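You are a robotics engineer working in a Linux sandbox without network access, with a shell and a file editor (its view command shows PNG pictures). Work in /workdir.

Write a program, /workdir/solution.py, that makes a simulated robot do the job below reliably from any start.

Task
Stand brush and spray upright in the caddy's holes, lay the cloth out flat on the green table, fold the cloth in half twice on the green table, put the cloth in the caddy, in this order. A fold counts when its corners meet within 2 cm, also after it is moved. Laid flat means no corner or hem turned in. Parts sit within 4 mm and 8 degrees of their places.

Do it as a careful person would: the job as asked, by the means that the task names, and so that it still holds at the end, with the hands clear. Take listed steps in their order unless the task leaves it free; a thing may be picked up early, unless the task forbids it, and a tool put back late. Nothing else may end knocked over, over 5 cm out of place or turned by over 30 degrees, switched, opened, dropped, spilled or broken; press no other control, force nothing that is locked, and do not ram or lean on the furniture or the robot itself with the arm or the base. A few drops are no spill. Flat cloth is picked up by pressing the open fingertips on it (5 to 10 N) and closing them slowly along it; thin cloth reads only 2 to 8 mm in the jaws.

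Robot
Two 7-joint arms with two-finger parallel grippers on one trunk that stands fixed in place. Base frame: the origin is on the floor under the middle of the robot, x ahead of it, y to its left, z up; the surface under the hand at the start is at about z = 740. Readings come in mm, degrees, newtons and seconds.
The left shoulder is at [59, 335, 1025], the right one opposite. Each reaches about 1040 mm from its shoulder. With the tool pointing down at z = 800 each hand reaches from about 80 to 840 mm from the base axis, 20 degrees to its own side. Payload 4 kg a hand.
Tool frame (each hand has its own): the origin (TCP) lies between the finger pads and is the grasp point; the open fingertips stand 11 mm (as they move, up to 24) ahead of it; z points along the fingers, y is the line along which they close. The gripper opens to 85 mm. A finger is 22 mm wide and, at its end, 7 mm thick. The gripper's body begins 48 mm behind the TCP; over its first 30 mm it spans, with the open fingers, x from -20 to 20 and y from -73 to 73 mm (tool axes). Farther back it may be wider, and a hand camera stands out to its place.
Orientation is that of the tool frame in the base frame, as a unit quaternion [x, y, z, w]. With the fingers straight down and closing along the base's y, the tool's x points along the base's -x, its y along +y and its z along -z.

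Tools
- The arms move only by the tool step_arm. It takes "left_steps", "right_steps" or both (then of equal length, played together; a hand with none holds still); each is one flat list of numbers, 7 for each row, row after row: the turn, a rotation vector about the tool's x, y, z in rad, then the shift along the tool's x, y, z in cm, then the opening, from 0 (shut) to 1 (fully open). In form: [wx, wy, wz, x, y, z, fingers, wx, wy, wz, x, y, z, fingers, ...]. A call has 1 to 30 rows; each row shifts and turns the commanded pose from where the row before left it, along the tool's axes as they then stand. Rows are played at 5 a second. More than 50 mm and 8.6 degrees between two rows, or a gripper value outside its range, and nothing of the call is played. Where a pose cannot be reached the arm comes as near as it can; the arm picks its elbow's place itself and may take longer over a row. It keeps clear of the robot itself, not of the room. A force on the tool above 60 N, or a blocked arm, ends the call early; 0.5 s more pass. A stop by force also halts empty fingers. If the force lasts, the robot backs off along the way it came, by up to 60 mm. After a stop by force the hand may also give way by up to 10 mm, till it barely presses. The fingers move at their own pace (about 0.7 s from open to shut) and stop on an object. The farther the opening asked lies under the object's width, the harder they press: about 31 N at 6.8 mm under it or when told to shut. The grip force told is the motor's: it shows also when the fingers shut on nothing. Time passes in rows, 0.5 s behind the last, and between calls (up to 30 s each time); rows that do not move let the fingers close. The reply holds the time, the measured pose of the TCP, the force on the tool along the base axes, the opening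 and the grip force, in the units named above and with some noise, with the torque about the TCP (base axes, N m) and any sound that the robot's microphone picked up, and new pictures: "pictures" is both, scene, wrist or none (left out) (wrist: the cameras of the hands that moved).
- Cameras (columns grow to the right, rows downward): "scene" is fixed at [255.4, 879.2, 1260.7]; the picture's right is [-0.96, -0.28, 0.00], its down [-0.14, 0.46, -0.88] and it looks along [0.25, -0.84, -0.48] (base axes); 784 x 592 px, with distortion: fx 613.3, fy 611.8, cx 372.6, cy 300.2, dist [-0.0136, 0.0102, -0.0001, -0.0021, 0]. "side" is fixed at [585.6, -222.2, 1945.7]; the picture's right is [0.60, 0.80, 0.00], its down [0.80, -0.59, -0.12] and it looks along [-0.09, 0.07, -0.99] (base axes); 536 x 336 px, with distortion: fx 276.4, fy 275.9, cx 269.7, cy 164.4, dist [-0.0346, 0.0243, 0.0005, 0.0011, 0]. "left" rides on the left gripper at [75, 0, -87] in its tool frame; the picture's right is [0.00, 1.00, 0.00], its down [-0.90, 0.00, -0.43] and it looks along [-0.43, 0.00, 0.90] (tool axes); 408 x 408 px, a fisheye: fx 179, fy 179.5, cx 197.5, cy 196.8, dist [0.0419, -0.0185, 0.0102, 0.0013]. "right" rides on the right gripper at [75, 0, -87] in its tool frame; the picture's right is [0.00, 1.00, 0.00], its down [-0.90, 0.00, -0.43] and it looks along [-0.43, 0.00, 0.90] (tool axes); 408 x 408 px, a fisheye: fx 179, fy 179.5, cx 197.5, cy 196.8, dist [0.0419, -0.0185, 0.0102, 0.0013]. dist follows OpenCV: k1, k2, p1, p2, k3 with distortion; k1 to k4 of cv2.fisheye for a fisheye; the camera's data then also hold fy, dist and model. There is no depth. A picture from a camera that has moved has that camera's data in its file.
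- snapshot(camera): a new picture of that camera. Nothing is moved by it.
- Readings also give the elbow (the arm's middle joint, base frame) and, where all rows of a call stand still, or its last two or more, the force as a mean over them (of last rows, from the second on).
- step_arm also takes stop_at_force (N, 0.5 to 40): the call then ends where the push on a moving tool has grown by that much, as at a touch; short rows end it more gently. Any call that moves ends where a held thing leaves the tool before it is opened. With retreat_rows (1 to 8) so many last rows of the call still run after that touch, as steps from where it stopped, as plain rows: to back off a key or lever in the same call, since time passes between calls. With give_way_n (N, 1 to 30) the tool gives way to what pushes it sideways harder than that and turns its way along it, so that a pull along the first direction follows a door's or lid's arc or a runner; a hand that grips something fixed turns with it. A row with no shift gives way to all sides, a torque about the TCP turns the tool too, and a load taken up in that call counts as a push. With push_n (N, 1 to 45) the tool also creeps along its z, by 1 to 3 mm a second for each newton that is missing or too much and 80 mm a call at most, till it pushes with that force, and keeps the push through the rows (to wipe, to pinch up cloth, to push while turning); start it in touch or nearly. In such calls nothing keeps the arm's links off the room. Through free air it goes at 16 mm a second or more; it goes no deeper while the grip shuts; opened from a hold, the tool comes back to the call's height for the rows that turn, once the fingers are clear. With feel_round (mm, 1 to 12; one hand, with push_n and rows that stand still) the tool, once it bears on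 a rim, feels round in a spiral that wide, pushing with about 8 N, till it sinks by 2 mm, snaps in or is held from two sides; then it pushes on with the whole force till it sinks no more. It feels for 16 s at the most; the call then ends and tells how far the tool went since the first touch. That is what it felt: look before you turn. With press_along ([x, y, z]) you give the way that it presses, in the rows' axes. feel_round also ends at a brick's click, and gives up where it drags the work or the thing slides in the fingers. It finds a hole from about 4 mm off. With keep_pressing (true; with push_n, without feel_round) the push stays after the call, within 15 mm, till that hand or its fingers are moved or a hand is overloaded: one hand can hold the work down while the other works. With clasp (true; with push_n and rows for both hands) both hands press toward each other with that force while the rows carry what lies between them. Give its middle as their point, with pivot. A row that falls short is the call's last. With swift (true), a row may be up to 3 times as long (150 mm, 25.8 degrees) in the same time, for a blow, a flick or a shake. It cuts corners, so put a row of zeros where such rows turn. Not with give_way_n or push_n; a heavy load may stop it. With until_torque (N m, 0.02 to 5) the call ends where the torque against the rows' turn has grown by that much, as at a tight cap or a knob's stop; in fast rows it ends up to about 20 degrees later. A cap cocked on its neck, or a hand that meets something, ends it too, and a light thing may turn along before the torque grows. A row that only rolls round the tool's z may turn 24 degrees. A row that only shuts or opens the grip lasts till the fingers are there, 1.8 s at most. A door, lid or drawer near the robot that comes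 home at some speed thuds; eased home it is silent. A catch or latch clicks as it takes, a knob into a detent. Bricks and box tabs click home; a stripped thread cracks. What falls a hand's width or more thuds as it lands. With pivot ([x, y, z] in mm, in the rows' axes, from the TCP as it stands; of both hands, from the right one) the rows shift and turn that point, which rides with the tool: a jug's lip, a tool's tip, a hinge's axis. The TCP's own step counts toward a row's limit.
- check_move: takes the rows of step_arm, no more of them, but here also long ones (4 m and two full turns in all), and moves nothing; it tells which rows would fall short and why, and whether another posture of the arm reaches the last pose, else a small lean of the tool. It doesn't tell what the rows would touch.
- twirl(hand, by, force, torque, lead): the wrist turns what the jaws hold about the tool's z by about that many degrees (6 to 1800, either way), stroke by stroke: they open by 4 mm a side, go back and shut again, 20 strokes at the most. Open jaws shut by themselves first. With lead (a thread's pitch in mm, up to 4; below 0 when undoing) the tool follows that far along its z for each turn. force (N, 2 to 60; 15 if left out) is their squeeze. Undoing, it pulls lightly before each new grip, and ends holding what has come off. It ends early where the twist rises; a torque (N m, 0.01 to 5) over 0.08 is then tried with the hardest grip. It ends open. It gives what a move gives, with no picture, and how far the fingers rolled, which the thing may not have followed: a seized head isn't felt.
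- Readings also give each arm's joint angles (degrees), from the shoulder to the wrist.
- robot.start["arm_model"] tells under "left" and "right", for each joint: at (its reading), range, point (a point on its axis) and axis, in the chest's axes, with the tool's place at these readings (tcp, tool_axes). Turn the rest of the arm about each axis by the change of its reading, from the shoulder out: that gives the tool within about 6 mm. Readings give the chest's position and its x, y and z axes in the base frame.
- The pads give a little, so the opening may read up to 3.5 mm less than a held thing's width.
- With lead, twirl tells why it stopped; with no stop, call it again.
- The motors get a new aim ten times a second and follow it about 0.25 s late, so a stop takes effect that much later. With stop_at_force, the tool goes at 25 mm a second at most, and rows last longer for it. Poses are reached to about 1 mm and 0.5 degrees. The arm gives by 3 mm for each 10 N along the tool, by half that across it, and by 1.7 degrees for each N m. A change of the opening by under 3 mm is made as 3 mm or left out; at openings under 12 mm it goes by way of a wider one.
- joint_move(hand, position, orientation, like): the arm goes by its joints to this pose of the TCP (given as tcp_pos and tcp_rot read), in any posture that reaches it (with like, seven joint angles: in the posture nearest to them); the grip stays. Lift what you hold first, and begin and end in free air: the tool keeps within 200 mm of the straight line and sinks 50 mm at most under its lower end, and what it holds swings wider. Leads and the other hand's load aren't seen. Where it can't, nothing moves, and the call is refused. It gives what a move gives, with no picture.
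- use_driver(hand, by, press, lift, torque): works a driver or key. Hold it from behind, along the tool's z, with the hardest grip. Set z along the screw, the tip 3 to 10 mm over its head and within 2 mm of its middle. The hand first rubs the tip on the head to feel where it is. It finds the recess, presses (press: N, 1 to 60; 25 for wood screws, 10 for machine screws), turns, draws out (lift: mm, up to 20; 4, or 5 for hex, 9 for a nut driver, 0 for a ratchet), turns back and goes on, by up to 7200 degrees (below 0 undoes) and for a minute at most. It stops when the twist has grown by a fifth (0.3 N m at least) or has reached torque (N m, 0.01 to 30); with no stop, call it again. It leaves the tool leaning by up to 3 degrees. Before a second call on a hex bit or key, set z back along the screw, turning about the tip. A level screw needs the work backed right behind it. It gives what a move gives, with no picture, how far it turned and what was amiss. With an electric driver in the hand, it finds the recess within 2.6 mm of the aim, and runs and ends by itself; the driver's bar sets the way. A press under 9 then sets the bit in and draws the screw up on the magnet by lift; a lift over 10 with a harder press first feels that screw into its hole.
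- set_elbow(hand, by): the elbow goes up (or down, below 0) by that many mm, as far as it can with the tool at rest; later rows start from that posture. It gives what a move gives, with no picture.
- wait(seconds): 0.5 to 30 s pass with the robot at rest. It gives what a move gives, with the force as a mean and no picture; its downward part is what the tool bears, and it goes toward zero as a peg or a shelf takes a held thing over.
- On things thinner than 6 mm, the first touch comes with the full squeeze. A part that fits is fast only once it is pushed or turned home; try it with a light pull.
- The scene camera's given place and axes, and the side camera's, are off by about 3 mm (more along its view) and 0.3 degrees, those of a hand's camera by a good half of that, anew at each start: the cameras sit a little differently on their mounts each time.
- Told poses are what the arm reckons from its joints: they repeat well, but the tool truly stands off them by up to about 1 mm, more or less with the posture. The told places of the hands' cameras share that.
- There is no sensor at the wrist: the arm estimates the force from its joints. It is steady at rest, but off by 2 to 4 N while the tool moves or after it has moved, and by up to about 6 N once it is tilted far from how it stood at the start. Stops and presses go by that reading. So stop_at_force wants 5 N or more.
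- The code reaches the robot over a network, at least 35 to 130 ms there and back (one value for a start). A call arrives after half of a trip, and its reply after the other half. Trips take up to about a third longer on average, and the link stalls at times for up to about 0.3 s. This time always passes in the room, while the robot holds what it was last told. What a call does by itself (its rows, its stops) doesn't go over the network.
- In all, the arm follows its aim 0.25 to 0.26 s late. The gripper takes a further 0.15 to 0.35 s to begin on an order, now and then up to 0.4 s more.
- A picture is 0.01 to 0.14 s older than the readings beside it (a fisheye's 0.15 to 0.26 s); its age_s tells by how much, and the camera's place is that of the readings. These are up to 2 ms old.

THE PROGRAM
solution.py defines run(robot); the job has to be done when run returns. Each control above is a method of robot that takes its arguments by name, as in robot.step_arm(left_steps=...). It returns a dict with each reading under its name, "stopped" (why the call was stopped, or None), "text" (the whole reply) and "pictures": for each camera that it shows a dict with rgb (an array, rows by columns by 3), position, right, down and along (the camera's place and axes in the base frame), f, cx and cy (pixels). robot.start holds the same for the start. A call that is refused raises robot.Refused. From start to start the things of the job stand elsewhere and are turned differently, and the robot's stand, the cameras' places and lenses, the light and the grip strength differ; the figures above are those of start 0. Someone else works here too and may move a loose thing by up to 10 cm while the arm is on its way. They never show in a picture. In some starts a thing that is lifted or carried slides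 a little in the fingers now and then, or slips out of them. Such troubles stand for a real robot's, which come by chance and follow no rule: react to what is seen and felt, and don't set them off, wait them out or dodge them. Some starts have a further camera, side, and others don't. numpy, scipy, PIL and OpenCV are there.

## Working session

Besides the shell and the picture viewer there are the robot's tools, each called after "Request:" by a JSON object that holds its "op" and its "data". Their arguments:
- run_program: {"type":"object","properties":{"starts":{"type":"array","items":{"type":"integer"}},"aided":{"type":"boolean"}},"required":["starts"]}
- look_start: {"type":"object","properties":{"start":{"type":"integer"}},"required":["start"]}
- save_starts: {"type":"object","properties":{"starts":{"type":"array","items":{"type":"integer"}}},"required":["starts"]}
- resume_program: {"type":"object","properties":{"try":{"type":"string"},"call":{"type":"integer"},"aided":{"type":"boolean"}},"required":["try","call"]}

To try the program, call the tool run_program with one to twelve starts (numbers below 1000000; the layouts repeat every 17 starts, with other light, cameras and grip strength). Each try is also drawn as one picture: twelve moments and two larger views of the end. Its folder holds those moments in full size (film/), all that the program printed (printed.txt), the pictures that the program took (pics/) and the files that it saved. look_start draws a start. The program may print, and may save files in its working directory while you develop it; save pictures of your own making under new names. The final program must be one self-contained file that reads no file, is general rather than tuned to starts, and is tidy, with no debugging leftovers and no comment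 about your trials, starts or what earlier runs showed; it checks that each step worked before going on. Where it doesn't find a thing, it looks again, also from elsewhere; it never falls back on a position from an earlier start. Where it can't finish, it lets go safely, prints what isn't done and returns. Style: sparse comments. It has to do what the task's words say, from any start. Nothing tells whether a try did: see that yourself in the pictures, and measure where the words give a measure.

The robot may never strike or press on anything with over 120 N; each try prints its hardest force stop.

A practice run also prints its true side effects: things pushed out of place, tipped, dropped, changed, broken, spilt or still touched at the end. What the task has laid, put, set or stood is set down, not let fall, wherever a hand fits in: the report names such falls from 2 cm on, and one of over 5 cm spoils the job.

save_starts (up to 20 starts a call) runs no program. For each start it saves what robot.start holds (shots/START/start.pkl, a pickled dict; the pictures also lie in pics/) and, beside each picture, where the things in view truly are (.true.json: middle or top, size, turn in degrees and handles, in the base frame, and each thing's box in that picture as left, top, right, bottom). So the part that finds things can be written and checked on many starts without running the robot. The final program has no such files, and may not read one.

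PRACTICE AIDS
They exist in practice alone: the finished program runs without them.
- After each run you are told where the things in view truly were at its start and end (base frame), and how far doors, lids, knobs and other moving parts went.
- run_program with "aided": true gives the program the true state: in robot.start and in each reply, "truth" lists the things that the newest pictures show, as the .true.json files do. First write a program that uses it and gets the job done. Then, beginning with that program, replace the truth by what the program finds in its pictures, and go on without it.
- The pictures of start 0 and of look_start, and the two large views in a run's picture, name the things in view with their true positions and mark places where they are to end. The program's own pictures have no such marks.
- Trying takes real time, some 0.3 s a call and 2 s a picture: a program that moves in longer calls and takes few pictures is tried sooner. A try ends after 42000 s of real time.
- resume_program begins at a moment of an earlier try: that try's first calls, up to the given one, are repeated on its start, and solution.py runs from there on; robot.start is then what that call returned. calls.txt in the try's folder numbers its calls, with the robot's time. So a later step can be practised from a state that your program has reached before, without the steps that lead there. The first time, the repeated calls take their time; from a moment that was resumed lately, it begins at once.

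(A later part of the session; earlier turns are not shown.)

```bash
cd /workdir/dev; cat base.py motion.py geom.py shape.py
```

```text
import math
import numpy as np
import cv2
from scipy import ndimage
from scipy.spatial.transform import Rotation as Rot

HANDS = ("left", "right")
UP = np.array([0.0, 0.0, 1.0])
R_DOWN = np.diag([-1.0, 1.0, -1.0])
TOP = 740.0
SIDE = 315.0


def vec(*a):
    return np.array(a, float)


def unit(v):
    v = np.asarray(v, float)
    return v / (np.linalg.norm(v) + 1e-12)


def norm(v):
    return float(np.linalg.norm(v))


def rot(axis, deg):
    return Rot.from_rotvec(unit(axis) * math.radians(deg)).as_matrix()


def tints(f):
    """Lightness, and by what shares of it green exceeds red and blue."""
    s = f.sum(-1) + 30
    return s, (f[..., 1] - f[..., 0]) / s, (f[..., 1] - f[..., 2]) / s


def balanced(rgb):
    """The picture with the camera's cast taken out, so that the table always has the same green."""
    f = np.array(rgb, np.float32)
    smooth = cv2.GaussianBlur(f, (0, 0), 1.0)
    s, r, b = tints(smooth)
    table = smooth[(r + b > 0.075) & (r + b < 0.19) & (np.abs(r - b) < 0.15) & (s > 150)]
    if len(table) < 500:
        return f
    gain = vec(132, 160, 133) / np.median(table, 0)
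    return np.minimum(f * gain, 255 * gain.min()).astype(np.float32)


class Cam:
    def __init__(self, pic):
        self.rgb = balanced(pic["rgb"])
        self.p = np.array(pic["position"], float)
        u, _, vt = np.linalg.svd(np.array([pic["right"], pic["down"], pic["along"]], float))
        self.R = u @ vt
        self.f = np.array([pic["f"], pic.get("fy", pic["f"])], float)
        self.c = np.array([pic["cx"], pic["cy"]], float)
        self.fish = pic.get("model") == "fisheye"
        self.k = np.zeros(5)
        k = np.ravel(pic.get("dist", []))
        self.k[:len(k)] = k
        self.h, self.w = self.rgb.shape[:2]

    def _bend(self, t):
        k, s = self.k, t * t
        return t * (1 + s * (k[0] + s * (k[1] + s * (k[2] + s * k[3]))))

    def _warp(self, xy):
        k = self.k
        x, y = xy[..., 0], xy[..., 1]
        s = np.minimum(x * x + y * y, 3.0)
        g = 1 + s * (k[0] + s * (k[1] + s * k[4]))
        return np.stack([x * g + 2 * k[2] * x * y + k[3] * (s + 2 * x * x),
                         y * g + k[2] * (s + 2 * y * y) + 2 * k[3] * x * y], -1)

    def project(self, P):
        q = (np.asarray(P, float) - self.p) @ self.R.T
        if self.fish:
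            r = np.hypot(q[..., 0], q[..., 1]) + 1e-9
            xy = q[..., :2] * (self._bend(np.minimum(np.arctan2(r, q[..., 2]), 1.6)) / r)[..., None]
        else:
            xy = self._warp(q[..., :2] / np.maximum(q[..., 2:], 1e-3))
        return xy * self.f + self.c

    def rays(self, uv):
        xy = (np.asarray(uv, float) - self.c) / self.f
        if self.fish:
            r = np.hypot(xy[..., 0], xy[..., 1]) + 1e-9
            grid = np.linspace(0, 1.7, 600)
            t = np.interp(r, self._bend(grid), grid)
            q = np.concatenate([xy * (np.sin(t) / r)[..., None], np.cos(t)[..., None]], -1)
        else:
            g = xy.copy()
            for _ in range(6):
                g += xy - self._warp(g)
            q = np.concatenate([g, np.ones_like(g[..., :1])], -1)
            q /= np.linalg.norm(q, axis=-1, keepdims=True)
        return q @ self.R

    def on_plane(self, uv, z):
        d = self.rays(uv)
        return self.p + d * ((z - self.p[2]) / np.minimum(d[..., 2], -1e-3))[..., None]


SHOULDER = {"left": vec(59, 335), "right": vec(59, -335)}
OUT = {"left": 1, "right": -1}
INWARD = {"left": 270, "right": 90}
REST = {"rows": 2}


def pose_rot(a):
    lean = Rot.from_rotvec(np.radians([a[2], a[1], 0.0])).as_matrix()
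    return rot(UP, a[0]) @ R_DOWN @ lean


def pose_angles(R, near):
    z = R.T @ -UP
    s = math.hypot(z[0], z[1])
    t = math.degrees(math.atan2(s, z[2])) / max(s, 1e-9)
    pitch, roll = -z[0] * t, z[1] * t
    flat = R @ pose_rot((0, pitch, roll)).T
    yaw = math.degrees(math.atan2(flat[1, 0], flat[0, 0]))
    return vec(near + (yaw - near + 180) % 360 - 180, pitch, roll)


def to(p=None, a=None, w=None):
    return {"p": p, "a": a, "w": w}


class Arms:
    def __init__(self, robot):
        self.robot = robot
        self.p, self.R, self.a, self.w = {}, {}, {h: vec(0, 0, 0) for h in HANDS}, {}
        self.read(robot.start)
        for h in HANDS:
            self.w[h] = min(85.0, self.width(h))
            az = self.azimuth(h, self.p[h])
            j7 = self.last[h + "_joint angles"][6] * (1 if h == "left" else -1)
            self.a[h] = pose_angles(self.R[h], az + 180 - j7)

    @staticmethod
    def azimuth(h, p):
        d = p[:2] - SHOULDER[h]
        return math.degrees(math.atan2(d[1], d[0]))

    def read(self, r):
        self.last = r
        for h in HANDS:
            self.p[h] = vec(*r[h + "_tcp_pos"])
            self.R[h] = Rot.from_quat(r[h + "_tcp_rot"]).as_matrix()
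            self.a[h] = pose_angles(self.R[h], self.a[h][0])
        return r

    def width(self, h):
        return self.last[h + "_width"]

    def force(self, h):
        return vec(*self.last[h + "_force"])

    def look(self, name):
        return Cam(self.robot.snapshot(camera=name)["pictures"][name])

    def move(self, *legs, speed=230.0, **opts):
        """Each leg is a dict of hand -> to(...), with optional 'rows' or 'speed'."""
        hands = [h for h in HANDS if any(h in leg for leg in legs)]
        at = {h: (self.p[h], self.a[h], self.w[h]) for h in hands}
        path = {h: [] for h in hands}
        for leg in legs:
            goal, n = {}, leg.get("rows", 1)
            for h in hands:
                t = leg.get(h, to())
                p = at[h][0] if t["p"] is None else np.array(t["p"], float)
                a = at[h][1] if t["a"] is None else np.pad(np.ravel(t["a"]).astype(float), (0, 3))[:3]
                goal[h] = (p, a, at[h][2] if t["w"] is None else t["w"])
                n = max(n, math.ceil(norm(p - at[h][0]) / min(47.0, leg.get("speed", speed) / 5)),
                        math.ceil((norm(a[1:] - at[h][1][1:]) ** 2 * 1.2 + (a[0] - at[h][1][0]) ** 2) ** 0.5 / 7.6))
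            for h in hands:
                for i in range(1, n + 1):
                    path[h].append(tuple(u + (v - u) * i / n for u, v in zip(at[h], goal[h])))
            at = goal
        total = len(path[hands[0]])
        size = math.ceil(total / math.ceil(total / 30))
        prev = {h: (self.p[h], self.R[h]) for h in hands}
        for k in range(0, total, size):
            steps = {}
            for h in hands:
                p0, R0 = prev[h]
                rows = []
                for p, a, w in path[h][k:k + size]:
                    R = pose_rot(a)
                    turn, shift = Rot.from_matrix(R0.T @ R).as_rotvec(), R0.T @ (p - p0) / 10
                    rows += [*turn, *shift, min(1.0, max(0.0, w / 85))]
                    p0, R0 = p, R
                prev[h] = (p0, R0)
                steps[h + "_steps"] = [round(float(x), 5) for x in rows]
            r = self.robot.step_arm(**steps, **opts)
            for h in hands:
                _, self.a[h], self.w[h] = path[h][min(total, k + size) - 1]
            self.read(r)
            if r["stopped"]:
                break
        return r


TIP = 24.0


def P(xy, z):
    return vec(xy[0], xy[1], z)


def heading(d):
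    return math.degrees(math.atan2(d[1], d[0]))


def toward(deg):
    return vec(math.cos(math.radians(deg)), math.sin(math.radians(deg)))


def wrap(deg):
    return (deg + 180) % 360 - 180


def perp(d):
    return vec(-d[1], d[0])


def other(h):
    return "right" if h == "left" else "left"


def leaned(yaw, lean):
    """Angles of a tool whose fingers point along the horizontal vector lean, by its length in degrees."""
    t = pose_rot((yaw, 0, 0)).T @ P(lean, 0)
    return vec(yaw, t[0], -t[1])


def in_reach(h, tip, a):
    z = pose_rot(a)[:, 2]
    d = tip - (310 + TIP) * z - P(SHOULDER[h], 1025)
    L = norm(d)
    if not 265 < L < 715:
        return False
    rise = math.asin(d[2] / L) - math.acos((L * L + 314 ** 2 - 421 ** 2) / (2 * L * 314))
    return P(unit(d[:2]) * math.cos(rise), math.sin(rise)) @ z > math.cos(math.radians(110))


def tip_to(h, tip, yaw, w=None, lean=(0, 0)):
    """Fingertips to a point; the tool leans outward or inward as far as the reach asks for."""
    out = unit(tip[:2] - SHOULDER[h])
    ways = (leaned(yaw, vec(*lean) + out * deg) for deg in sorted(range(-24, 64, 3), key=abs))
    a = next((a for a in ways if in_reach(h, tip, a)), leaned(yaw, vec(*lean)))
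    return to(tip - TIP * pose_rot(a)[:, 2], a, w)


def yaw_margin(h, xy, yaw):
    return 180 - abs(yaw - Arms.azimuth(h, xy) - 180)


def pick_yaw(h, xy, yaw, step=180, then=None, now=None, shun=()):
    """Of the equivalent yaws, one that keeps the camera off the shunned places and the wrist off its ends,
    also after a later (place, turn)."""
    def worth(y):
        m = yaw_margin(h, xy, y)
        if then is not None:
            m = min(m, yaw_margin(h, then[0], y + then[1]))
        blocked = any(norm(xy[:2] - toward(y) * 75 - p) < 60 for p in shun)
        return min(m, 30) - (0 if now is None else abs(y - now) / 20) + m / 100 - 25 * blocked
    return max((yaw % step + step * k for k in range(-360 // step, 720 // step)), key=worth)


def plan_grid(box, z, res):
    X, Y = np.meshgrid(np.arange(box[0], box[1], res), np.arange(box[2], box[3], res), indexing="ij")
    return np.stack([X, Y, np.full(X.shape, z)], -1)


def plan_view(cam, box, z, res=1.0):
    uv = cam.project(plan_grid(box, z, res)).astype(np.float32)
    return cv2.remap(cam.rgb, uv[..., 0], uv[..., 1], cv2.INTER_LINEAR)


def blueness(f):
    s = f.sum(-1) + 30
    return np.minimum((f[..., 2] - f[..., 1]) / s, (f[..., 2] - f[..., 0]) / s - 0.04)


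def disc(r):
    return cv2.getStructuringElement(cv2.MORPH_ELLIPSE, (2 * r + 1, 2 * r + 1))


def fit_line(q):
    m = q.mean(0)
    d = np.linalg.eigh(np.cov((q - m).T))[1][:, 1]
    return m, d * (1 if d @ (q[-1] - q[0]) >= 0 else -1)


def cross_lines(a, b):
    return a[0] + a[1] * np.linalg.solve(np.array([a[1], -b[1]]).T, b[0] - a[0])[0]


class Corner:
    def __init__(self, c, seen, i):
        n = len(c)
        self.i, self.sides, self.runs, lines = i, [], [], []
        for sg in (1, -1):
            q = c[(i + sg * np.arange(5, min(310, n // 2))) % n]
            k = 12
            while k + 4 <= len(q):
                m, d = fit_line(q[:k + 4])
                if np.abs((q[:k + 4] - m) @ perp(d)).max() > 1.3 + k / 60:
                    break
                k += 4
            lines.append(fit_line(q[:min(k, 45)]))
            self.sides.append(lines[-1][1])
            self.runs.append(k + 5)
        self.angle = math.degrees(math.acos(np.clip(self.sides[0] @ self.sides[1], -1, 1)))
        self.tip, self.blunt = c[i], 8.0
        if 25 < self.angle < 150:
            x = cross_lines(*lines)
            self.blunt = float(np.linalg.norm(c[(i + np.arange(-8, 9)) % n] - x, axis=1).min())
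            if self.blunt < 7:
                self.tip = x
        self.inward = unit(perp(self.sides[0]) - perp(self.sides[1]) + self.sides[0] + self.sides[1])
        self.seen = bool(seen[(i + np.arange(-25, 26)) % n].all())
        self.worth = (math.exp(-((self.angle - 89) / 16) ** 2) * min(1, min(self.runs) / 55) ** 1.5
                      * (0.7 + 0.3 * min(1, max(self.runs) / 80)) / (1 + (self.blunt / 5.5) ** 4) * self.seen)


class Shape:
    """The cloth's outline on the table's plane, with its corners."""

    def __init__(self, cam, box, z):
        self.origin = vec(box[0], box[2])
        self.image = cv2.GaussianBlur(plan_view(cam, box, z), (0, 0), 1.0)
        blue = blueness(self.image) > 0.048
        mask = cv2.morphologyEx(blue.astype(np.uint8), cv2.MORPH_CLOSE, disc(1))
        found = cv2.findContours(mask, cv2.RETR_EXTERNAL, cv2.CHAIN_APPROX_NONE)[0]
        best = max(found, key=cv2.contourArea, default=None)
        self.area = 0.0 if best is None else cv2.contourArea(best)
        self.corners, self.whole = [], False
        if self.area < 600:
            self.area = 0.0
            return
        self.mask = cv2.drawContours(np.zeros_like(mask), [best], -1, 1, -1)
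        c = best[:, 0, ::-1].astype(float)
        if np.sum(c[:, 0] * np.roll(c[:, 1], -1) - c[:, 1] * np.roll(c[:, 0], -1)) < 0:
            c = c[::-1]
        c = sum(np.roll(c, k, 0) for k in (-1, 0, 1)) / 3
        c = np.r_[c, c[:1]]
        s = np.r_[0, np.cumsum(np.linalg.norm(np.diff(c, axis=0), axis=1))]
        c = np.stack([np.interp(np.arange(0, s[-1]), s, c[:, k]) for k in (0, 1)], -1)
        light = self.image.sum(-1)
        hidden = (light < 0.3 * np.median(light[light > 90])) & (cv2.dilate(self.mask, disc(2)) == 0)
        hidden[[0, -1]] = hidden[:, [0, -1]] = True
        hidden = cv2.dilate(hidden.astype(np.uint8), disc(9))
        seen = hidden[tuple(np.round(c).astype(int).T)] == 0
        self.whole = bool(seen.all())
        self.c = c = c + self.origin
        self.centre = np.argwhere(self.mask).mean(0) + self.origin
        a, b = np.roll(c, -12, 0) - c, np.roll(c, 12, 0) - c
        inner = np.degrees(np.arctan2(a[:, 0] * b[:, 1] - a[:, 1] * b[:, 0], (a * b).sum(1))) % 360
        least = np.min([np.roll(inner, k) for k in range(-9, 10)], 0)
        self.corners = [Corner(c, seen, i) for i in np.flatnonzero((inner == least) & (inner < 145))]

    def covers(self, pts):
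        k = np.round(np.asarray(pts) - self.origin).astype(int).reshape(-1, 2)
        inside = ((k >= 0) & (k < self.mask.shape)).all(1)
        return np.where(inside, self.mask[tuple(np.clip(k, 0, np.array(self.mask.shape) - 1).T)], 0)

    def footing(self, xy, yaw, width):
        """The smaller share of a fingertip that would stand on cloth."""
        d = toward(yaw)
        along = np.arange(-10, 11, 2.0)[:, None] * d
        return min(self.covers(xy + along + perp(d) * s * (width / 2 + 3.5)).mean() for s in (1, -1))

    def rim(self, xy, inward):
        """Where a line through a point near the outline enters the cloth."""
        line = xy + np.arange(-20, 25, 0.5)[:, None] * inward
        return line[np.argmax(self.covers(line))]

    def beyond(self, earlier, around):
        """The area near a place that lies outside an earlier outline."""
        if not self.area:
            return math.inf
        outside = np.argwhere(self.mask > cv2.dilate(earlier.mask, disc(11))) + self.origin
        return int((np.linalg.norm(outside - around, axis=1) < 190).sum())

    def middle_lines(self):
        corners = self.quad()[0]
        middles = (corners + np.roll(corners, 1, 0)) / 2
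        return [(middles[k], middles[k - 2]) for k in range(4)]

    def diagonals(self):
        """The ways out to the corners of the smallest box round it, counterclockwise."""
        box = cv2.boxPoints(cv2.minAreaRect(self.c.astype(np.float32))).astype(float)
        box = box[np.argsort([heading(p - box.mean(0)) for p in box])]
        return [unit(unit(box[k] - box[k - 1]) + unit(box[k] - box[k - 3])) for k in range(4)]

    def quad(self):
        """The four outermost corners, counterclockwise, and how far the outline strays from their sides."""
        pts = []
        for out in self.diagonals():
            p = self.c[np.argmax(self.c @ out)]
            near = self.c[np.linalg.norm(self.c - p, axis=1) < 22]
            boxed = sum(d * (near @ d).max() for d in (unit(out + perp(out)), unit(out - perp(out))))
            pts.append(next((q.tip for q in self.corners if norm(q.tip - p) < 8 and q.angle < 108 and q.blunt < 7), boxed))
        pts = np.array(pts)
        poly = pts.astype(np.float32)
        stray = max(abs(cv2.pointPolygonTest(poly, (float(x), float(y)), True)) for x, y in self.c[::3])
        return pts, stray

    def blunt_corners(self):
        """For each corner: the middle of its outermost part, the way out, and the length missing from a square tip."""
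        found = []
        for out in self.diagonals():
            depth = self.c @ out
            across = self.c[depth > depth.max() - 12] @ perp(out)
            found.append((out * depth.max() + perp(out) * (across.max() + across.min()) / 2, out, np.ptp(across) / 2 - 14))
        return found

    def chords(self):
        """From rim to rim along the hems and through the middle: the end, the way out, the start. Each comes both ways."""
        corners, found = self.quad()[0], []
        for k in (0, 1):
            a, b, c, d = np.roll(corners, k, 0)
            for t in (0.06, 0.5, 0.94):
                p, q = a + (d - a) * t, b + (c - b) * t
                line = p + np.arange(-40, norm(q - p) + 40)[:, None] * unit(q - p)
                line = line[self.covers(line) > 0]
                if len(line) > 1:
                    found += [(line[-1], unit(q - p), line[0]), (line[0], unit(p - q), line[-1])]
        return found

    def short_diagonals(self):
        """Both ways along the shorter diagonal: the end, the way out, the start and how much shorter it is."""
        c = self.quad()[0]
        found = [(c[k], unit(c[k] - c[k - 2]), c[k - 2], norm(c[k - 1] - c[k - 3]) - norm(c[k] - c[k - 2])) for k in range(4)]
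        return [line for line in found if line[3] > 0]
```

```bash
cd /workdir/dev; cat job.py hands.py dbg.py hang.py
```

```text
# ---------------------------------------------------------------- the job

class Job(ItemWork, Smoothing, Folding, Stowing):
    STEPS = ("stand the brush in the caddy", "stand the spray in the caddy", "lay the cloth out flat",
             "fold the cloth in half", "fold the cloth a second time", "put the cloth in the caddy")
    done = 0
    cap, redo = 640, 380  #D

    def stage(self, s):
        """How many of the cloth's four steps its outline bears out."""
        corners, stray = s.quad()
        sides = np.sort(np.linalg.norm(corners - np.roll(corners, 1, 0), axis=1))
        skew = abs(norm(corners[0] - corners[2]) - norm(corners[1] - corners[3]))
        tc = np.array(self.robot.cloth["own_corners"]) if self.robot.cloth else np.zeros((4, 3))  #D
        gaps = np.sort([norm(tc[i] - tc[j]) for i in range(4) for j in range(i)]).round()  #D
        log("   stage? area %.3f stray %.1f skew %.1f whole %s" % (s.area / SIDE ** 2, stray, skew, s.whole), sides, "gaps", gaps, "open", self.robot.cloth and self.robot.cloth["lies_open"])  #D
        if not s.whole:
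            return 0
        if s.area > 0.6 * SIDE ** 2: log("   slack", [round(SIDE - norm(p - q)) for p, _, q in s.chords()[::2]], [round(b[2]) for b in s.blunt_corners()])  #D
        if s.area > 0.925 * SIDE ** 2 and stray < 14 and skew < 30:
            shortest = min(norm(end - start) for end, _, start in s.chords())
            return int(shortest > SIDE - 18 - self.relaid and all(missing < 6 for *_, missing in s.blunt_corners()))
        if sides[0] > 132 and sides[1] < 167 and SIDE - 18 < sides[2] and sides[3] < SIDE + 12 and stray < 14:
            return 2
        if sides[0] > 135 and sides[3] < 175 and stray < 20:
            return 4 if all(self.caddy.room(p) < 0 for p in corners) else 3
        return 0

    def stand_items(self):
        self.raise_elbows()
        self.find_fixtures()
        self.places = {item: self.locate(item) for item in (BRUSH, SPRAY)}
        sights = self.sights
        for item in self.places:
            self.sights = sights
            self.stand_in_hole(item)
            self.done += 1

    def do_cloth(self, stage=0):
        at = vec(480, self.mid + 120 * (not stage))
        for _ in range(90):
            s = self.survey(at, (1.5, 3, 6, 10)[min(stage, 3)])
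            seen = self.stage(s)
            stage = seen if seen <= stage + 1 else 0
            self.done, at, stroke = 2 + stage, s.centre, self.pick_stroke(s)
            if self.robot.t > self.cap + 130 * (stage > 0) and stage < 4:  #D
                note(self, "end%d" % stage, s)  #D
                raise Trouble("cap")  #D
            if stage == 3:  #D
                note(self, "packet", s)  #D
                self.close_up(s)  #D
                stage *= self.robot.t > self.redo  #D
            if stroke:
                note(self, "wipe", s, lines=[stroke[:3]])  #D
                log("   stroke", "%d@%d" % (stroke[3], heading(stroke[2] - stroke[1])))  #D
                self.smooth(*stroke)
                stage = 0
            elif stage == 1 and self.camera_error is None and at[1] > -100:
                self.true_camera(s)
            elif stage == 4:
                note(self, "end4", s)  #D
                return
            elif stage == 3:
                at = self.stow(s)
            else:
                (self.open_out, self.halve, self.quarter)[stage](s)
                at = vec(self.near + (270, 180, 170)[stage], self.mid)
            self.put_down()
        raise Trouble("the cloth would not take its shape")

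    def check_items(self):
        """Look at the caddy once more, and stand anew what has left its hole."""
        self.sights = [Sight(self.look("right"))]
        for item in (BRUSH, SPRAY):
            for turn in range(4):
                if self.find_caddy(self.sights) and self.in_hole(item, self.sights):
                    break
                self.look_around(turn)
            else:
                self.stand_in_hole(item)

    def clear_hands(self):
        self.put_down()
        self.move(*self.rise(HANDS, 200), {h: self.park(h) for h in HANDS})


def run(robot):
    robot = Spy(robot)  #D
    job = Job(robot)
    try:
        job.stand_items()
        job.do_cloth()
        job.check_items()
    except (Trouble, robot.Refused) as trouble:
        log("TROUBLE", trouble)  #D
        print(f"Stopped, as {trouble}. Not done: {'; '.join(Job.STEPS[job.done:]) or 'the last check'}.")
    try:
        job.clear_hands()
    except robot.Refused as refusal:
        print(f"The hands are not clear: {refusal}")
    log("end real", _time.time() - _T0, "t", robot.t, "done", job.done)  #D


# ---------------------------------------------------------------- what all steps share

class Trouble(Exception):
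    pass


class Bench(Arms):
    """The robot at its table."""
    caddy = None

    def tip(self, h):
        return self.p[h] + TIP * self.R[h][:, 2]

    def holds(self, h):
        return self.w[h] == 0 and self.width(h) > 0.5

    def on_table(self, xy, margin=0):
        return self.near + margin < xy[0] < self.far - margin and self.right + margin < xy[1] < self.left - margin

    def park(self, h):
        at = vec(400, self.mid + OUT[h] * 330, TOP + 300)
        return to(at, vec(pick_yaw(h, at, 180 + OUT[h] * 60, now=self.a[h][0]), 0, 0))

    def camera_over(self, h, xy, height, yaw):
        return tip_to(h, P(xy + toward(yaw) * 75, TOP + height - 87 - TIP), yaw, 85)

    def rise(self, hands, height):
        low = {h: to(P(self.p[h], TOP + height)) for h in hands if self.p[h][2] < TOP + height - 10}
        return [low] if low else []

    def raise_elbows(self):
        for h in HANDS:
            if abs(self.last[h + "_joint angles"][2]) > 15:
                self.read(self.robot.set_elbow(hand=h, by=200))

    def untangle(self, h):
        """Bring an empty arm whose wrist has flipped or whose elbow has sunk back to its plain posture."""
        joints = self.last[h + "_joint angles"]
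        if joints[5] < 0 or abs(joints[2]) > 50:
            self.move(*self.rise([h], 110), {h: self.park(h)})
            try:
                reply = self.robot.joint_move(hand=h, position=self.p[h].tolist(), like=[5 * OUT[h], 10, 0, 100, 0, 70, -90],
                                              orientation=Rot.from_matrix(pose_rot((INWARD[h], 0, 0))).as_quat().tolist())
            except self.robot.Refused:
                return
            self.a[h] = vec(INWARD[h], 0, 0)
            self.read(reply)

    def look_around(self, turn=0):
        """Pictures of the whole table, from other places at each turn."""
        x, y = ((530, 0), (620, 60), (440, -50))[turn % 3]
        self.move(*self.rise(HANDS, 220), {"left": self.camera_over("left", vec(x - 30, y + 200), 470, 270),
                                           "right": self.camera_over("right", vec(x, y - 320), 470, 90)}, REST)
        self.sights = [Sight(self.look(name)) for name in ("right", "left", "scene")]

    def find_caddy(self, sights, again=False):
        """Finds the caddy anew, or with again only where it seems moved; gives the picture that shows it."""
        for sight in sights:
            if again and share_seen([sight], self.caddy.solids()) > 0.85:
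                return sight
            caddy = self.caddy and self.caddy.refit(sight)
            if not caddy or share_seen([sight], caddy.solids()) < 0.8:
                caddy = Caddy.find(sight, (self.near, self.far, self.right, self.left))
            if caddy:
                self.caddy, self.mid = caddy, max(0, caddy.centre[1] + Caddy.HALF + 215)
                return sight

    def find_fixtures(self):
        for turn in range(3):
            self.look_around(turn)
            edges = find_table(self.sights[:2])
            if edges:
                self.near, self.far, self.right, self.left = edges
                sight = self.find_caddy(self.sights[:2])
                if sight:
                    break
        else:
            raise Trouble("the table or the caddy is not to be seen")
        bores = {side: find_hole(sight.cam, self.caddy.hole(side), np.arange(11, 20, 0.5))[1] for side in (1, -1)}
        narrow = min(bores, key=bores.get)
        self.side = {BRUSH: narrow, SPRAY: -narrow}
        log("table", edges, "caddy", self.caddy.centre, self.caddy.yaw, bores, "true", T(self.robot, "green table")["top"], T(self.robot, "caddy")["centre"])  #D


import time as _time, pickle as _pickle, os as _os
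_LOG = open("log.txt", "a")
_N = [0]
SHOW = []
_T0 = _time.time()
try:
    K = int(_os.getcwd().split("start")[-1].split("_")[0])
except ValueError:
    K = 0
np.set_printoptions(precision=1, suppress=True, linewidth=200)


def log(*a):
    print(*[("%.2f" % x if isinstance(x, float) else x) for x in a], file=_LOG, flush=True)


def T(rb, name):
    return rb.things.get(name) or {"top": [0, 0, 0], "centre": [0, 0, 0], "tilt": None}


def true_item(rb, item):
    t = T(rb, "dusting brush" if item.name == "brush" else "screen spray")
    return t["centre"], t["tilt"]


class Spy:
    def __init__(self, robot):
        self._r, self.start, self.Refused = robot, robot.start, robot.Refused
        self.n, self.t, self.things = 0, 0, {}
        self.learn(robot.start)

    def learn(self, r):
        for t in (r.get("truth") or []):
            if "centre" in t or t["name"] != "caddy":
                self.things[t["name"]] = t
        self.cloth = self.things.get("cloth")

    def __getattr__(self, name):
        f = getattr(self._r, name)

        def call(**k):
            r = f(**k)
            self.n += 1
            self.t = r.get("time", self.t)
            if name == "snapshot":
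                self.learn(r)
            elif name != "check_move":
                extra = [l for l in r["text"].split("\n") if not l.startswith(("left_", "right_", "chest", "time")) and "joints allow" not in l]
                hs = [h for h in HANDS if h + "_steps" in k or k.get("hand") == h]
                log(f"  #{self.n} t={self.t}", {a: b for a, b in k.items() if not a.endswith("steps")} or "",
                    *[f"| {h[0]} {r[h+'_tcp_pos']} F{r[h+'_force']} w{r[h+'_width']} g{r[h+'_grasp_force']} j{[round(j) for j in r[h+'_joint angles']]}" for h in hs], *[e[:220] for e in extra])
            return r
        return call


def peek(job, tag, cam="scene"):
    job.robot.snapshot(camera=cam)
    t = job.robot.cloth
    if t:
        log("   peek", tag, job.robot.n, [[round(x, 1) for x in c] for c in t["own_corners"]], "top", t["top_z"], "tip", job.tip("right"))


def note(job, tag, s=None, marks=(), lines=()):
    rb = job.robot
    t = rb.cloth
    _N[0] += 1
    log(f"== {_N[0]:02d} {tag} call={rb.n} t={rb.t} real={_time.time()-_T0:.0f}", "" if not t else f"true {[[round(x) for x in c] for c in t['own_corners']]} top {t['top_z']} open {t['lies_open']}")
    if SHOW:
        ims = []
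        for f, m, tips in SHOW:
            im = np.ascontiguousarray(np.clip(f, 0, 255).astype(np.uint8)[..., ::-1])
            cv2.drawContours(im, cv2.findContours(m.astype(np.uint8), cv2.RETR_EXTERNAL, cv2.CHAIN_APPROX_NONE)[0], -1, (0, 255, 255), 1)
            for c in tips:
                cv2.circle(im, (int(c[0]), int(c[1])), 5, (0, 0, 255), 1)
            ims.append(im)
        cv2.imwrite(f"{_N[0]:02d}_{tag}.png", np.hstack(ims))
        SHOW.clear()
    if s is not None:
        im = np.ascontiguousarray(np.clip(s.image * 1.2, 0, 255).astype(np.uint8)[..., ::-1])
        px = lambda p: tuple(int(round(x)) for x in (np.array(p[:2]) - s.origin)[::-1])
        if s.area:
            for q in s.corners:
                cv2.circle(im, px(q.tip), 4, (0, 0, 255) if q.worth > 0.5 else (0, 200, 255) if q.worth > 0.15 else (128, 128, 128), 1)
            log("     area %.3f whole %s" % (s.area / 9e4, s.whole), *[f"[{q.tip} a{q.angle:.0f} r{q.runs} b{q.blunt:.1f} w{q.worth:.2f}]" for q in s.corners if q.worth > 0.1])
        for c in (t["own_corners"] if t else []):
            cv2.drawMarker(im, px(c), (255, 255, 255), cv2.MARKER_CROSS, 7)
        for a, b, c in lines:
            cv2.circle(im, px(a), 6, (255, 0, 255), 2)
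            cv2.arrowedLine(im, px(b), px(c), (255, 0, 255), 2)
        for g, y in marks:
            d = toward(y[0])
            for sg in (1, -1):
                cv2.line(im, px(g + perp(d) * sg * 17 - d * 11), px(g + perp(d) * sg * 17 + d * 11), (255, 0, 255), 3)
        cv2.imwrite(f"{_N[0]:02d}_{tag}.png", im[::-1, ::-1])


def hanging_tips(cam, top):
    """The lowest tips of the cloth that hangs from top, on the upright plane through top that faces the camera."""
    side = perp(unit((top - cam.p)[:2]))
    S, Z = np.meshgrid(np.arange(-140.0, 140), np.arange(top[2] - 40, TOP - 40, -1))
    pts = np.concatenate([top[:2] + S[..., None] * side, Z[..., None]], -1)
    uv = cam.project(pts).astype(np.float32)
    f = cv2.GaussianBlur(cv2.remap(cam.rgb, uv[..., 0], uv[..., 1], cv2.INTER_LINEAR), (0, 0), 1.2)
    r, g, b = np.moveaxis(f, -1, 0)
    blue = (blueness(f) > 0.055) & (g - r > 0.4 * (b - r)) & (b > 45)
    labels, n = ndimage.label(cv2.morphologyEx(blue.astype(np.uint8), cv2.MORPH_OPEN, disc(1)))
    sizes = np.bincount(labels.ravel())[1:]
    if not n or sizes.max() < 500:
        return []
    mask = labels == 1 + np.argmax(sizes)
    pale = ((b - r) / (r + g + b + 30) > 0.06) & (b > g) & (b > 70)
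    mask = ndimage.binary_dilation(mask, np.array([[0, 0, 0], [0, 1, 0], [1, 1, 1]]), 45, pale)
    depth = np.where(mask.any(0), len(mask) - 1 - np.argmax(mask[::-1], 0), -1)
    tips = {}
    for c in np.argsort(-depth, kind="stable"):
        near = np.arange(max(0, c - 20), min(len(depth), c + 21))
        if depth[c] >= max(depth[near].max(), depth.max() - 45) and all(abs(c - k) > 20 for k in tips):
            tips[c] = pts[depth[c], int(near[depth[near] >= depth[c] - 3].mean())]
    SHOW.append((f, mask, [(c, depth[c]) for c in tips]))  #D
    return list(tips.values())


def lowest_tip(views, top):
    """The lowest tip that two views, each a camera's place and the tips it sees, agree on."""
    (p, ps), (q, qs) = views
    found = []
    for u in (tip - p for tip in ps):
        for v in (tip - q for tip in qs):
            s, t = np.linalg.lstsq(np.array([u[:2], -v[:2]]).T, (q - p)[:2], rcond=None)[0]
            tip, higher = sorted((p + s * u, q + t * v), key=lambda x: x[2])
            if higher[2] - tip[2] < 45 and norm((tip - top)[:2]) < 130 and tip[2] > TOP + 60:
                found.append((higher[2] + 0.5 * (higher[2] - tip[2]) + 0.1 * norm((tip - top)[:2]), tip))
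    return min(found, key=lambda x: x[0], default=[0, None])[1]
```

```bash
cd /workdir/dev; cat see.py items.py
```

```text
# ---------------------------------------------------------------- seeing the solid things

def ramp(x, lo, hi):
    return np.clip((x - lo) / (hi - lo), 0, 1)


def climb(worth, x, steps, rounds):
    """Coordinate search with steps that halve."""
    x, best = np.array(x, float), worth(x)
    for k in range(rounds):
        for _ in range(6):
            start = best
            for move in np.r_[np.diag(steps), -np.diag(steps)] / 2 ** k:
                value = worth(x + move)
                if value > best:
                    x, best = x + move, value
            if best == start:
                break
    return x, best


class Sight:
    """A picture sorted into colours."""

    def __init__(self, cam, gripping=False):
        self.cam = cam
        f = cv2.GaussianBlur(cam.rgb, (0, 0), 0.7)
        s, r, b = tints(f)
        self.green = ramp(r, 0.02, 0.045) * ramp(b, 0, 0.025) * ramp(f[..., 0], 40, 85)
        self.white = ramp(r, 0.045, 0.025) * ramp(np.abs(r) + np.abs(b), 0.1, 0.06) * ramp(f[..., 0], 90, 130)
        teal = ramp(r, 0.08, 0.18) * ramp(r * s, 25, 45) * ramp(b, -0.05, -0.02) * ramp(b, 0.11, 0.08)
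        black = ramp(f[..., 1], 105, 55) * ramp(r * s, 45, 30) * ramp(b * s, -15, -5)
        brown = ramp(r, 0, -0.04) * ramp(r, -0.2, -0.15) * ramp(b, 0.01, 0.03) * ramp(s, 420, 360)
        self.gain = {"white": self.white - self.green, "teal": teal - self.green - 0.3 * self.white,
                     "black": black - self.green - self.white, "brown": brown - self.green - self.white}
        self.bare = ramp(blueness(f), 0.06, 0.03)
        if cam.fish and not gripping:
            u, v = ((np.arange(n) - c) / cam.f[0] for n, c in zip((cam.w, cam.h), cam.c))
            fingers = ((v[:, None] > 0.09) & (np.abs(u) > 0.29)) | (v[:, None] > 0.5)
            for gain in self.gain.values():
                gain[fingers & (gain > 0)] = 0

    def plan(self, layer, box, z, res):
        uv = self.cam.project(plan_grid(box, z, res)).astype(np.float32)
        return cv2.remap(layer, uv[..., 0], uv[..., 1], cv2.INTER_LINEAR)

    def spots(self, colour, z):
        """Where the patches of a colour would lie at a height, the largest first."""
        _, _, stats, centres = cv2.connectedComponentsWithStats((self.gain[colour] > 0.5).astype(np.uint8))
        order = [k for k in np.argsort(-stats[:, 4]) if k and stats[k, 4] > 8]
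        return self.cam.on_plane(centres[order], z)[:, :2]

    def match(self, solids, fine=4):
        """The number of pixels that bear out these convex solids, and the number that they cover where no cloth is."""
        solids = sorted(solids, key=lambda s: -norm(s[0].mean(0) - self.cam.p))
        shapes = [self.cam.project(pts) for pts, _ in solids]
        lo = np.clip(np.concatenate(shapes).min(0), 0, (self.cam.w, self.cam.h)).astype(int)
        hi = np.clip(np.concatenate(shapes).max(0) + 2, 0, (self.cam.w, self.cam.h)).astype(int)
        if (hi <= lo).any():
            return 0.0, 0.0
        drawn = np.zeros((hi - lo)[::-1] * fine, np.uint8)
        for k, uv in enumerate(shapes, 1):
            corners = np.round(((uv - lo + 0.5) * fine - 0.5) * 16).astype(np.int32)
            cv2.fillConvexPoly(drawn, cv2.convexHull(corners), k, shift=4)
        good = whole = 0.0
        for k, (_, colour) in enumerate(solids, 1):
            if colour:
                cover = cv2.resize((drawn == k).astype(np.uint8) * 255, tuple(map(int, hi - lo)), interpolation=cv2.INTER_AREA) / 255
                good += float((cover * self.gain[colour][lo[1]:hi[1], lo[0]:hi[0]]).sum())
                whole += float((cover * self.bare[lo[1]:hi[1], lo[0]:hi[0]]).sum())
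        return good, whole


def borne_out(sights, solids):
    return sum(s.match(solids)[0] for s in sights)


def share_seen(sights, solids):
    return max(good / (whole + 1.0) for good, whole in (s.match(solids) for s in sights))


def find_table(sights):
    """Near, far, right and left edge of the green top."""
    box, res = (100, 1150, -750, 750), 4
    green = np.max([s.plan(s.green, box, TOP, res) for s in sights], 0) > 0.6
    green = cv2.morphologyEx(green.astype(np.uint8), cv2.MORPH_OPEN, disc(2))
    n, labels, stats, _ = cv2.connectedComponentsWithStats(green)
    if n < 2 or stats[1:, 4].max() * res ** 2 < 2 * SIDE ** 2:
        return None
    green = labels == 1 + np.argmax(stats[1:, 4])
    xs, ys = (np.flatnonzero(n > 0.3 * n.max()) * res for n in (green.sum(1), green.sum(0)))
    return box[0] + int(xs[0]), box[0] + int(xs[-1]), box[2] + int(ys[0]), box[2] + int(ys[-1])


class Caddy:
    """A square tray with a block on one side, in which are the two holes."""
    HALF, WALL, FLOOR, BLOCK, REACH, APART = 107.5, 22.0, 4.0, 34.0, 132.5, 40.0

    def __init__(self, x, y, yaw):
        self.centre, self.yaw = vec(x, y), yaw

    def at(self, ahead, left):
        d = toward(self.yaw)
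        return self.centre + d * ahead + perp(d) * left

    def hole(self, side):
        return self.at(self.REACH, side * self.APART)

    def room(self, xy):
        """How far a place lies outside the tray; below 0 within it."""
        d = toward(self.yaw)
        return max(abs((xy - self.centre) @ d), abs((xy - self.centre) @ perp(d))) - self.HALF

    def solids(self):
        boxes = ((-self.HALF, self.HALF, self.HALF, self.WALL), (self.HALF, self.HALF + 50, 75, self.BLOCK))
        return [(np.array([P(self.at(a, b), TOP + z) for a in np.linspace(a0, a1, 4) for b in np.linspace(-w, w, 4) for z in (0, top)]),
                 "white") for a0, a1, w, top in boxes]

    def refit(self, sight):
        x, _ = climb(lambda x: sight.match(Caddy(*x).solids(), 2)[0], (*self.centre, self.yaw), (6, 6, 3), 4)
        return Caddy(*x)

    @staticmethod
    def find(sight, box):
        white = ndimage.binary_fill_holes(sight.plan(sight.white, box, TOP + 20, 3) > 0.5)
        white = cv2.morphologyEx(white.astype(np.uint8), cv2.MORPH_OPEN, disc(6))
        guesses = []
        for c in cv2.findContours(white, cv2.RETR_EXTERNAL, cv2.CHAIN_APPROX_SIMPLE)[0]:
            if cv2.contourArea(c) * 9 > 15000:
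                xy, _, yaw = cv2.minAreaRect((c[:, 0, ::-1] * 3 + vec(box[0], box[2])).astype(np.float32))
                guesses += [Caddy(*(xy - 25 * toward(a)), wrap(a)).refit(sight) for a in yaw + 90 * np.arange(4)]
        best = max(guesses, key=lambda c: share_seen([sight], c.solids()), default=None)
        return best if best and share_seen([sight], best.solids()) > 0.7 else None


def find_hole(cam, near, radii):
    """Middle, radius and clearness of the round dark hole near a place on the caddy's block."""
    res, span = 0.5, max(radii) + 11
    box = (near[0] - span, near[0] + span, near[1] - span, near[1] + span)
    light = cv2.GaussianBlur(np.log(plan_view(cam, box, TOP + Caddy.BLOCK, res).sum(-1) + 30), (0, 0), 1.0)
    best = None
    for radius in radii:
        n = int(radius / res) + 5
        out = np.hypot(*np.mgrid[-n:n + 1, -n:n + 1]) * res - radius
        inner, outer = np.exp(-(out + 1) ** 2), np.exp(-(out - 1) ** 2)
        edge = cv2.matchTemplate(light, (outer / outer.sum() - inner / inner.sum()).astype(np.float32), cv2.TM_CCORR)
        edge = cv2.resize(edge, None, fx=5, fy=5, interpolation=cv2.INTER_CUBIC)
        k = np.array(np.unravel_index(edge.argmax(), edge.shape))
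        if best is None or edge.max() > best[2]:
            best = (near - span + ((k - 2) / 5 + n) * res, radius, float(edge.max()))
    return best


class Item:
    """A round thing, as sections (from, radius, to, radius, colour) along its axis."""

    def __init__(self, name, bore, grip, heel, mark, sections):
        self.name, self.bore, self.grip, self.heel, self.mark, self.sections = name, bore, grip, heel, mark, sections
        self.radius, self.length = sections[0][1], sections[-1][2]

    def solids(self, foot, axis=UP, sunk=0):
        u = unit(np.cross(axis, vec(0.3, 0.5, 0.4)))
        turn = np.linspace(0, 2 * math.pi, 20, endpoint=False)[:, None]
        ring = np.cos(turn) * u + np.sin(turn) * np.cross(axis, u)
        return [(np.r_[foot + axis * max(a, sunk) + ring * ra, foot + axis * b + ring * rb], colour)
                for a, ra, b, rb, colour in self.sections]

    def pose(self, x):
        """Foot and axis: (x, y) stands for upright, (x, y, heading) for lying with its middle there."""
        if len(x) == 2:
            return P(x, TOP), UP
        axis = P(toward(x[2]), 0)
        return P(x, TOP + self.radius) - axis * self.length / 2, axis

    def refit(self, sights, x):
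        return climb(lambda x: borne_out(sights, self.solids(*self.pose(x))), x, (4, 4, 10)[:len(x)], 5)

    def foot_seen(self, cam, guess):
        """Where the foot is, from the edge of the lower end against a lighter ground."""
        red = cv2.GaussianBlur(cam.rgb[..., 0].copy(), (0, 0), 0.6)
        spread = math.acos(self.radius / norm((cam.p - guess)[:2]))
        turn = math.radians(heading(cam.p - guess)) + spread * np.r_[np.linspace(-1, 1, 25), [-1, 1] * 5]
        out = np.stack([np.cos(turn), np.sin(turn), 0 * turn], -1)
        rim = out * self.radius + np.r_[np.full(25, self.heel), np.linspace(5, 28, 10)][:, None] * UP

        def edge(xy):
            uv = cam.project(P(xy, guess[2]) + np.array([rim + out, rim - out]))
            outside, inside = ndimage.map_coordinates(red, [uv[..., 1], uv[..., 0]], order=1)
            return (outside - inside).mean()
        start = max((guess[:2] + (x, y) for x in range(-9, 10) for y in range(-9, 10)), key=edge)
        return P(climb(edge, start, (0.5, 0.5), 3)[0], guess[2])

    def slip_seen(self, sight, foot, hinge):
        """How far a held thing has slid down, and tilted about the fingers' line, from where its foot should be."""
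        def share(x):
            axis = rot(hinge, x[1]) @ UP
            return share_seen([sight], self.solids(foot + UP * self.grip - axis * (self.grip + x[0]), axis))
        return climb(share, (0, 0), (6, 4), 4)

    def find(self, sights, within):
        colour, height = self.mark
        upright = [xy for s in sights for xy in [p for p in s.spots(colour, TOP + height) if within(p)][:3]]
        lying = [(*(xy - toward(a) * (height - self.length / 2)), a) for s in sights
                 for xy in [p for p in s.spots(colour, TOP + self.radius) if within(p)][:3] for a in range(0, 360, 20)]
        fits = [self.refit(sights, max(guesses, key=lambda x: borne_out(sights, self.solids(*self.pose(x)))))
                for guesses in (upright, lying) if guesses]
        x = max((fit for fit in fits if within(fit[0][:2])), key=lambda fit: fit[1], default=[None])[0]
        return x if x is not None and share_seen(sights, self.solids(*self.pose(x))) > 0.45 else None


BRUSH = Item("brush", bore=13.0, grip=80.0, heel=0.0, mark=("brown", 103),
             sections=[(0, 12, 70, 12, "black"), (70, 12, 82, 12, None), (82, 11, 105, 16, "brown"), (105, 16, 115, 9, "brown")])
SPRAY = Item("spray", bore=17.0, grip=67.0, heel=4.0, mark=("teal", 42),
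             sections=[(0, 17, 76, 17, "teal"), (76, 17, 83, 11, "teal"), (83, 11, 112, 11, "white")])


# ---------------------------------------------------------------- brush and spray

CARRY = 48.0


def gap_to_line(p, a, b):
    return norm(a + (b - a) * np.clip((p - a) @ (b - a) / (norm(b - a) ** 2 + 1e-9), 0, 1) - p)


class ItemWork(Bench):
    def locate(self, item):
        for turn in range(4):
            x = item.find(self.sights, self.on_table) if self.sights else None
            if x is not None:
                return x
            self.look_around(turn)
        raise Trouble(f"the {item.name} is not to be seen")

    def neighbours(self, item):
        return [x[:2] for k, x in self.places.items() if k is not item]

    def setting_yaw(self, h, item):
        yaw = self.caddy.yaw + 90 * self.side[item]
        return pick_yaw(h, self.caddy.hole(self.side[item]), yaw, 360)

    def stance(self, h, item, xy):
        """Yaw and lean for taking an upright thing from above, clear of its neighbour."""
        def worth(a):
            d = toward(a[0])
            room = min([max(abs((n - xy) @ d) - 20 - a[1], abs((n - xy) @ perp(d)) - 65) for n in self.neighbours(item)] + [45])
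            return room - a[1] - abs(a[0] - self.setting_yaw(h, item)) / 20
        ways = [vec(yaw, lean, 0) for yaw in range(0, 360, 10) for lean in range(0, 41, 8) if yaw_margin(h, xy, yaw) > 25
                and all(in_reach(h, P(xy, TOP + z), (yaw, lean, 0)) for z in (50, 145))]
        if not ways:
            raise Trouble(f"the {item.name} is out of reach")
        return max(ways, key=worth)

    def close_look(self, h, item, x, pose):
        """Hover over a thing till it is seen where it was expected; pose gives the hand's angles for a place."""
        for _ in range(4):
            a = pose(x)
            self.move(*self.rise([h], 170), {h: to(P(x, TOP + 170), a, 85)}, REST)
            self.sights = [Sight(self.look(h))]
            seen = item.find(self.sights, self.on_table)
            log("   hover", item.name, x, "->", seen, "true", true_item(self.robot, item))  #D
            if seen is None or len(seen) != len(x):
                return None
            x, moved = seen, norm(seen[:2] - x[:2])
            if moved < 15:
                return x

    def take(self, h, item, xy):
        """Grip an upright thing; gives where its foot is in the tool's frame, as the camera sees it."""
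        xy = self.close_look(h, item, xy, lambda xy: self.stance(h, item, xy))
        if xy is None:
            return None
        a, wide = self.a[h].round(), 2 * item.radius + 28
        self.move({h: to(P(xy, TOP + 150), a, wide)})
        stopped = self.move({h: to(P(xy, TOP + item.grip), a)}, stop_at_force=9)["stopped"]
        sight = Sight(self.look(h), gripping=True)
        seen = item.foot_seen(sight.cam, P(xy, TOP))[:2]
        log("   at grip", xy, "->", seen, share_seen([sight], item.solids(P(seen, TOP))), "true", true_item(self.robot, item))  #D
        if not stopped and norm(seen - xy) < 7 and share_seen([sight], item.solids(P(seen, TOP))) > 0.5:
            self.move({h: to(w=2 * item.radius + 4)}, {h: to(w=2 * item.radius - 9), "rows": 2})
            if self.grips(h, item):
                sight = Sight(self.look(h), gripping=True)
                seen = item.foot_seen(sight.cam, P(self.p[h], TOP))
                log("   gripped", self.p[h], "->", seen, "true", true_item(self.robot, item))  #D
                self.seating = item.slip_seen(sight, seen, self.R[h][:, 1])[0]
                return self.R[h].T @ (seen - self.p[h])
        self.move({h: to(w=wide)}, {"rows": 2}, *self.rise([h], 170))

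    def grips(self, h, item):
        return self.w[h] < 2 * item.radius and -5 < self.width(h) - 2 * item.radius < 10

    def carry(self, h, item, xy, a):
        """Take the held thing to a place, low over the table and round its neighbour."""
        here, z = self.p[h][:2], TOP + CARRY + item.grip
        routes = [[xy]] + [[n + toward(k) * 100, xy] for n in self.neighbours(item) for k in range(0, 360, 20)]

        def cost(route):
            legs = list(zip([here] + route, route))
            room = min([gap_to_line(n, *leg) for n in self.neighbours(item) for leg in legs] + [66])
            return sum(norm(q - p) for p, q in legs) - 20 * room + 500 * (not self.on_table(route[0], 20))
        route = min(routes, key=cost)
        turns = [self.a[h] + (a - self.a[h]) * (k + 1) / len(route) for k in range(len(route))]
        self.move({h: to(P(here, z))}, *[{h: to(P(p, z), turn)} for p, turn in zip(route, turns)], REST, speed=150)
        return self.grips(h, item)

    def has_slipped(self, h, item, foot, sight):
        seating, share = item.slip_seen(sight, self.p[h] + self.R[h] @ foot, self.R[h][:, 1])
        log("   slip", seating - self.seating, share, true_item(self.robot, item))  #D
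        return share < 0.45 or (np.abs(seating - self.seating) > (11, 9)).any()

    def sight_hole(self, h, item, foot):
        """Carry the thing beside its hole and find the hole from straight above."""
        lean, side = round(self.a[h][1]), self.side[item]
        for _ in range(4):
            hole, yaw = self.caddy.hole(side), self.setting_yaw(h, item)
            if not self.carry(h, item, hole + toward(yaw) * 56, vec(yaw, lean, 0)):
                return None
            sight = Sight(self.look(h), gripping=True)
            if self.has_slipped(h, item, foot, sight):
                return None
            if not self.find_caddy([sight]):
                self.find_caddy([Sight(self.look(name)) for name in (other(h), "scene")])
            elif norm(self.caddy.hole(side) - hole) < 12:
                xy, _, clearness = find_hole(sight.cam, self.caddy.hole(side), item.bore + np.arange(-0.75, 0.8, 0.25))
                log("   hole", hole, "->", xy, float(_), clearness, "true", vec(*T(self.robot, "caddy")["centre"][:2]) + vec(107.5, 40 * self.side[item]), true_item(self.robot, item))  #D
                if clearness > 0.2:
                    return xy
        return None

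    def seat(self, h, item, hole, foot):
        """Lower the thing into the hole; where it lands on the rim, lift it and try beside."""
        floor, d = TOP + Caddy.FLOOR, toward(self.a[h][0])

        def shift(xy, z):
            return {h: to(P(xy, z) - self.R[h] @ foot)}

        def now():
            return self.p[h] + self.R[h] @ foot
        self.move(shift(hole, TOP + CARRY), REST, speed=120)
        beside = sorted(((1.5 * i, 1.7 * (j + i % 2 / 2)) for i in range(-3, 4) for j in range(-2, 2)),
                        key=lambda p: math.hypot(p[0], 1.3 * p[1]))
        aim = hole
        for ahead, left in beside[1:16]:
            self.move(shift(aim, floor - 3), stop_at_force=6)
            log("   seat height", now()[2] - floor, "at", now()[:2] - hole)  #D
            if now()[2] < floor + 22 or not self.grips(h, item):
                break
            self.move(shift(hole + d * ahead + perp(d) * left, now()[2] + 4))
            aim = now()
        return now()[2] < floor + 22 and self.grips(h, item)

    def set_down(self, h, item, foot, a):
        """Stand the held thing on a free part of the table and let it go."""
        def shift(z):
            return {h: to(P(spot, TOP + z) - pose_rot(a) @ foot, a)}
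        spots = [vec(x, self.mid + y) for x in (640, 690) for y in (-60, -130, 10)]
        spot = max(spots, key=lambda p: min([norm(p - n) for n in self.neighbours(item)] + [150]))
        self.move(*self.rise([h], 240), {other(h): to(vec(300, OUT[other(h)] * 420, TOP + 360))})
        self.move(shift(160), shift(55), speed=150)
        if self.grips(h, item):
            self.move(shift(-8), stop_at_force=6)
        clear = self.p[h] - self.R[h][:, 2] * 60
        self.move({h: to(w=85)}, {"rows": 3}, {h: to(clear)}, {h: to(P(clear, TOP + 230))}, speed=150)

    def stand_up(self, h, item, x):
        """Take a lying thing across its middle, turn it upright and stand it on the table."""
        def pose(x):
            return vec(pick_yaw(h, x[:2], x[2] + 180, 360), -20, 0)
        x = self.close_look(h, item, x, pose)
        if x is None:
            return
        a, (foot, axis) = pose(x), item.pose(x)
        tip = P(foot + axis * 62, TOP + 7)
        self.move({h: to(tip + UP * 30 - TIP * pose_rot(a)[:, 2], a, 2 * item.radius + 26)})
        self.move({h: to(tip - TIP * pose_rot(a)[:, 2], a)}, stop_at_force=9)
        self.move({h: to(w=2 * item.radius - 9)}, {"rows": 3})
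        if self.grips(h, item):
            self.set_down(h, item, self.R[h].T @ (foot - self.p[h]), vec(205, 70, 0))

    def in_hole(self, item, sights):
        solids = item.solids(P(self.caddy.hole(self.side[item]), TOP + Caddy.FLOOR), sunk=Caddy.BLOCK - Caddy.FLOOR)
        log("   in hole?", item.name, share_seen(sights, solids), true_item(self.robot, item))  #D
        return share_seen(sights, solids) > 0.28

    def stand_in_hole(self, item, h="right"):
        for _ in range(6):
            x = self.places[item] = self.locate(item)
            note(self, item.name)  #D
            if len(x) == 3:
                self.stand_up(h, item, x)
            else:
                foot = self.take(h, item, x)
                hole = None if foot is None else self.sight_hole(h, item, foot)
                if hole is not None and self.seat(h, item, hole, foot):
                    self.move({h: to(w=2 * item.radius + 16)}, {"rows": 2}, *self.rise([h], 180), {h: to(w=85)}, REST, speed=150)
                    sights = [Sight(self.look(h))]
                    self.find_caddy(sights)
                    if self.in_hole(item, sights):
                        self.places[item] = hole
                        return
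                elif self.grips(h, item):
                    self.set_down(h, item, foot, self.a[h].copy())
            self.sights = []
        raise Trouble(f"the {item.name} does not stand in its hole")
```

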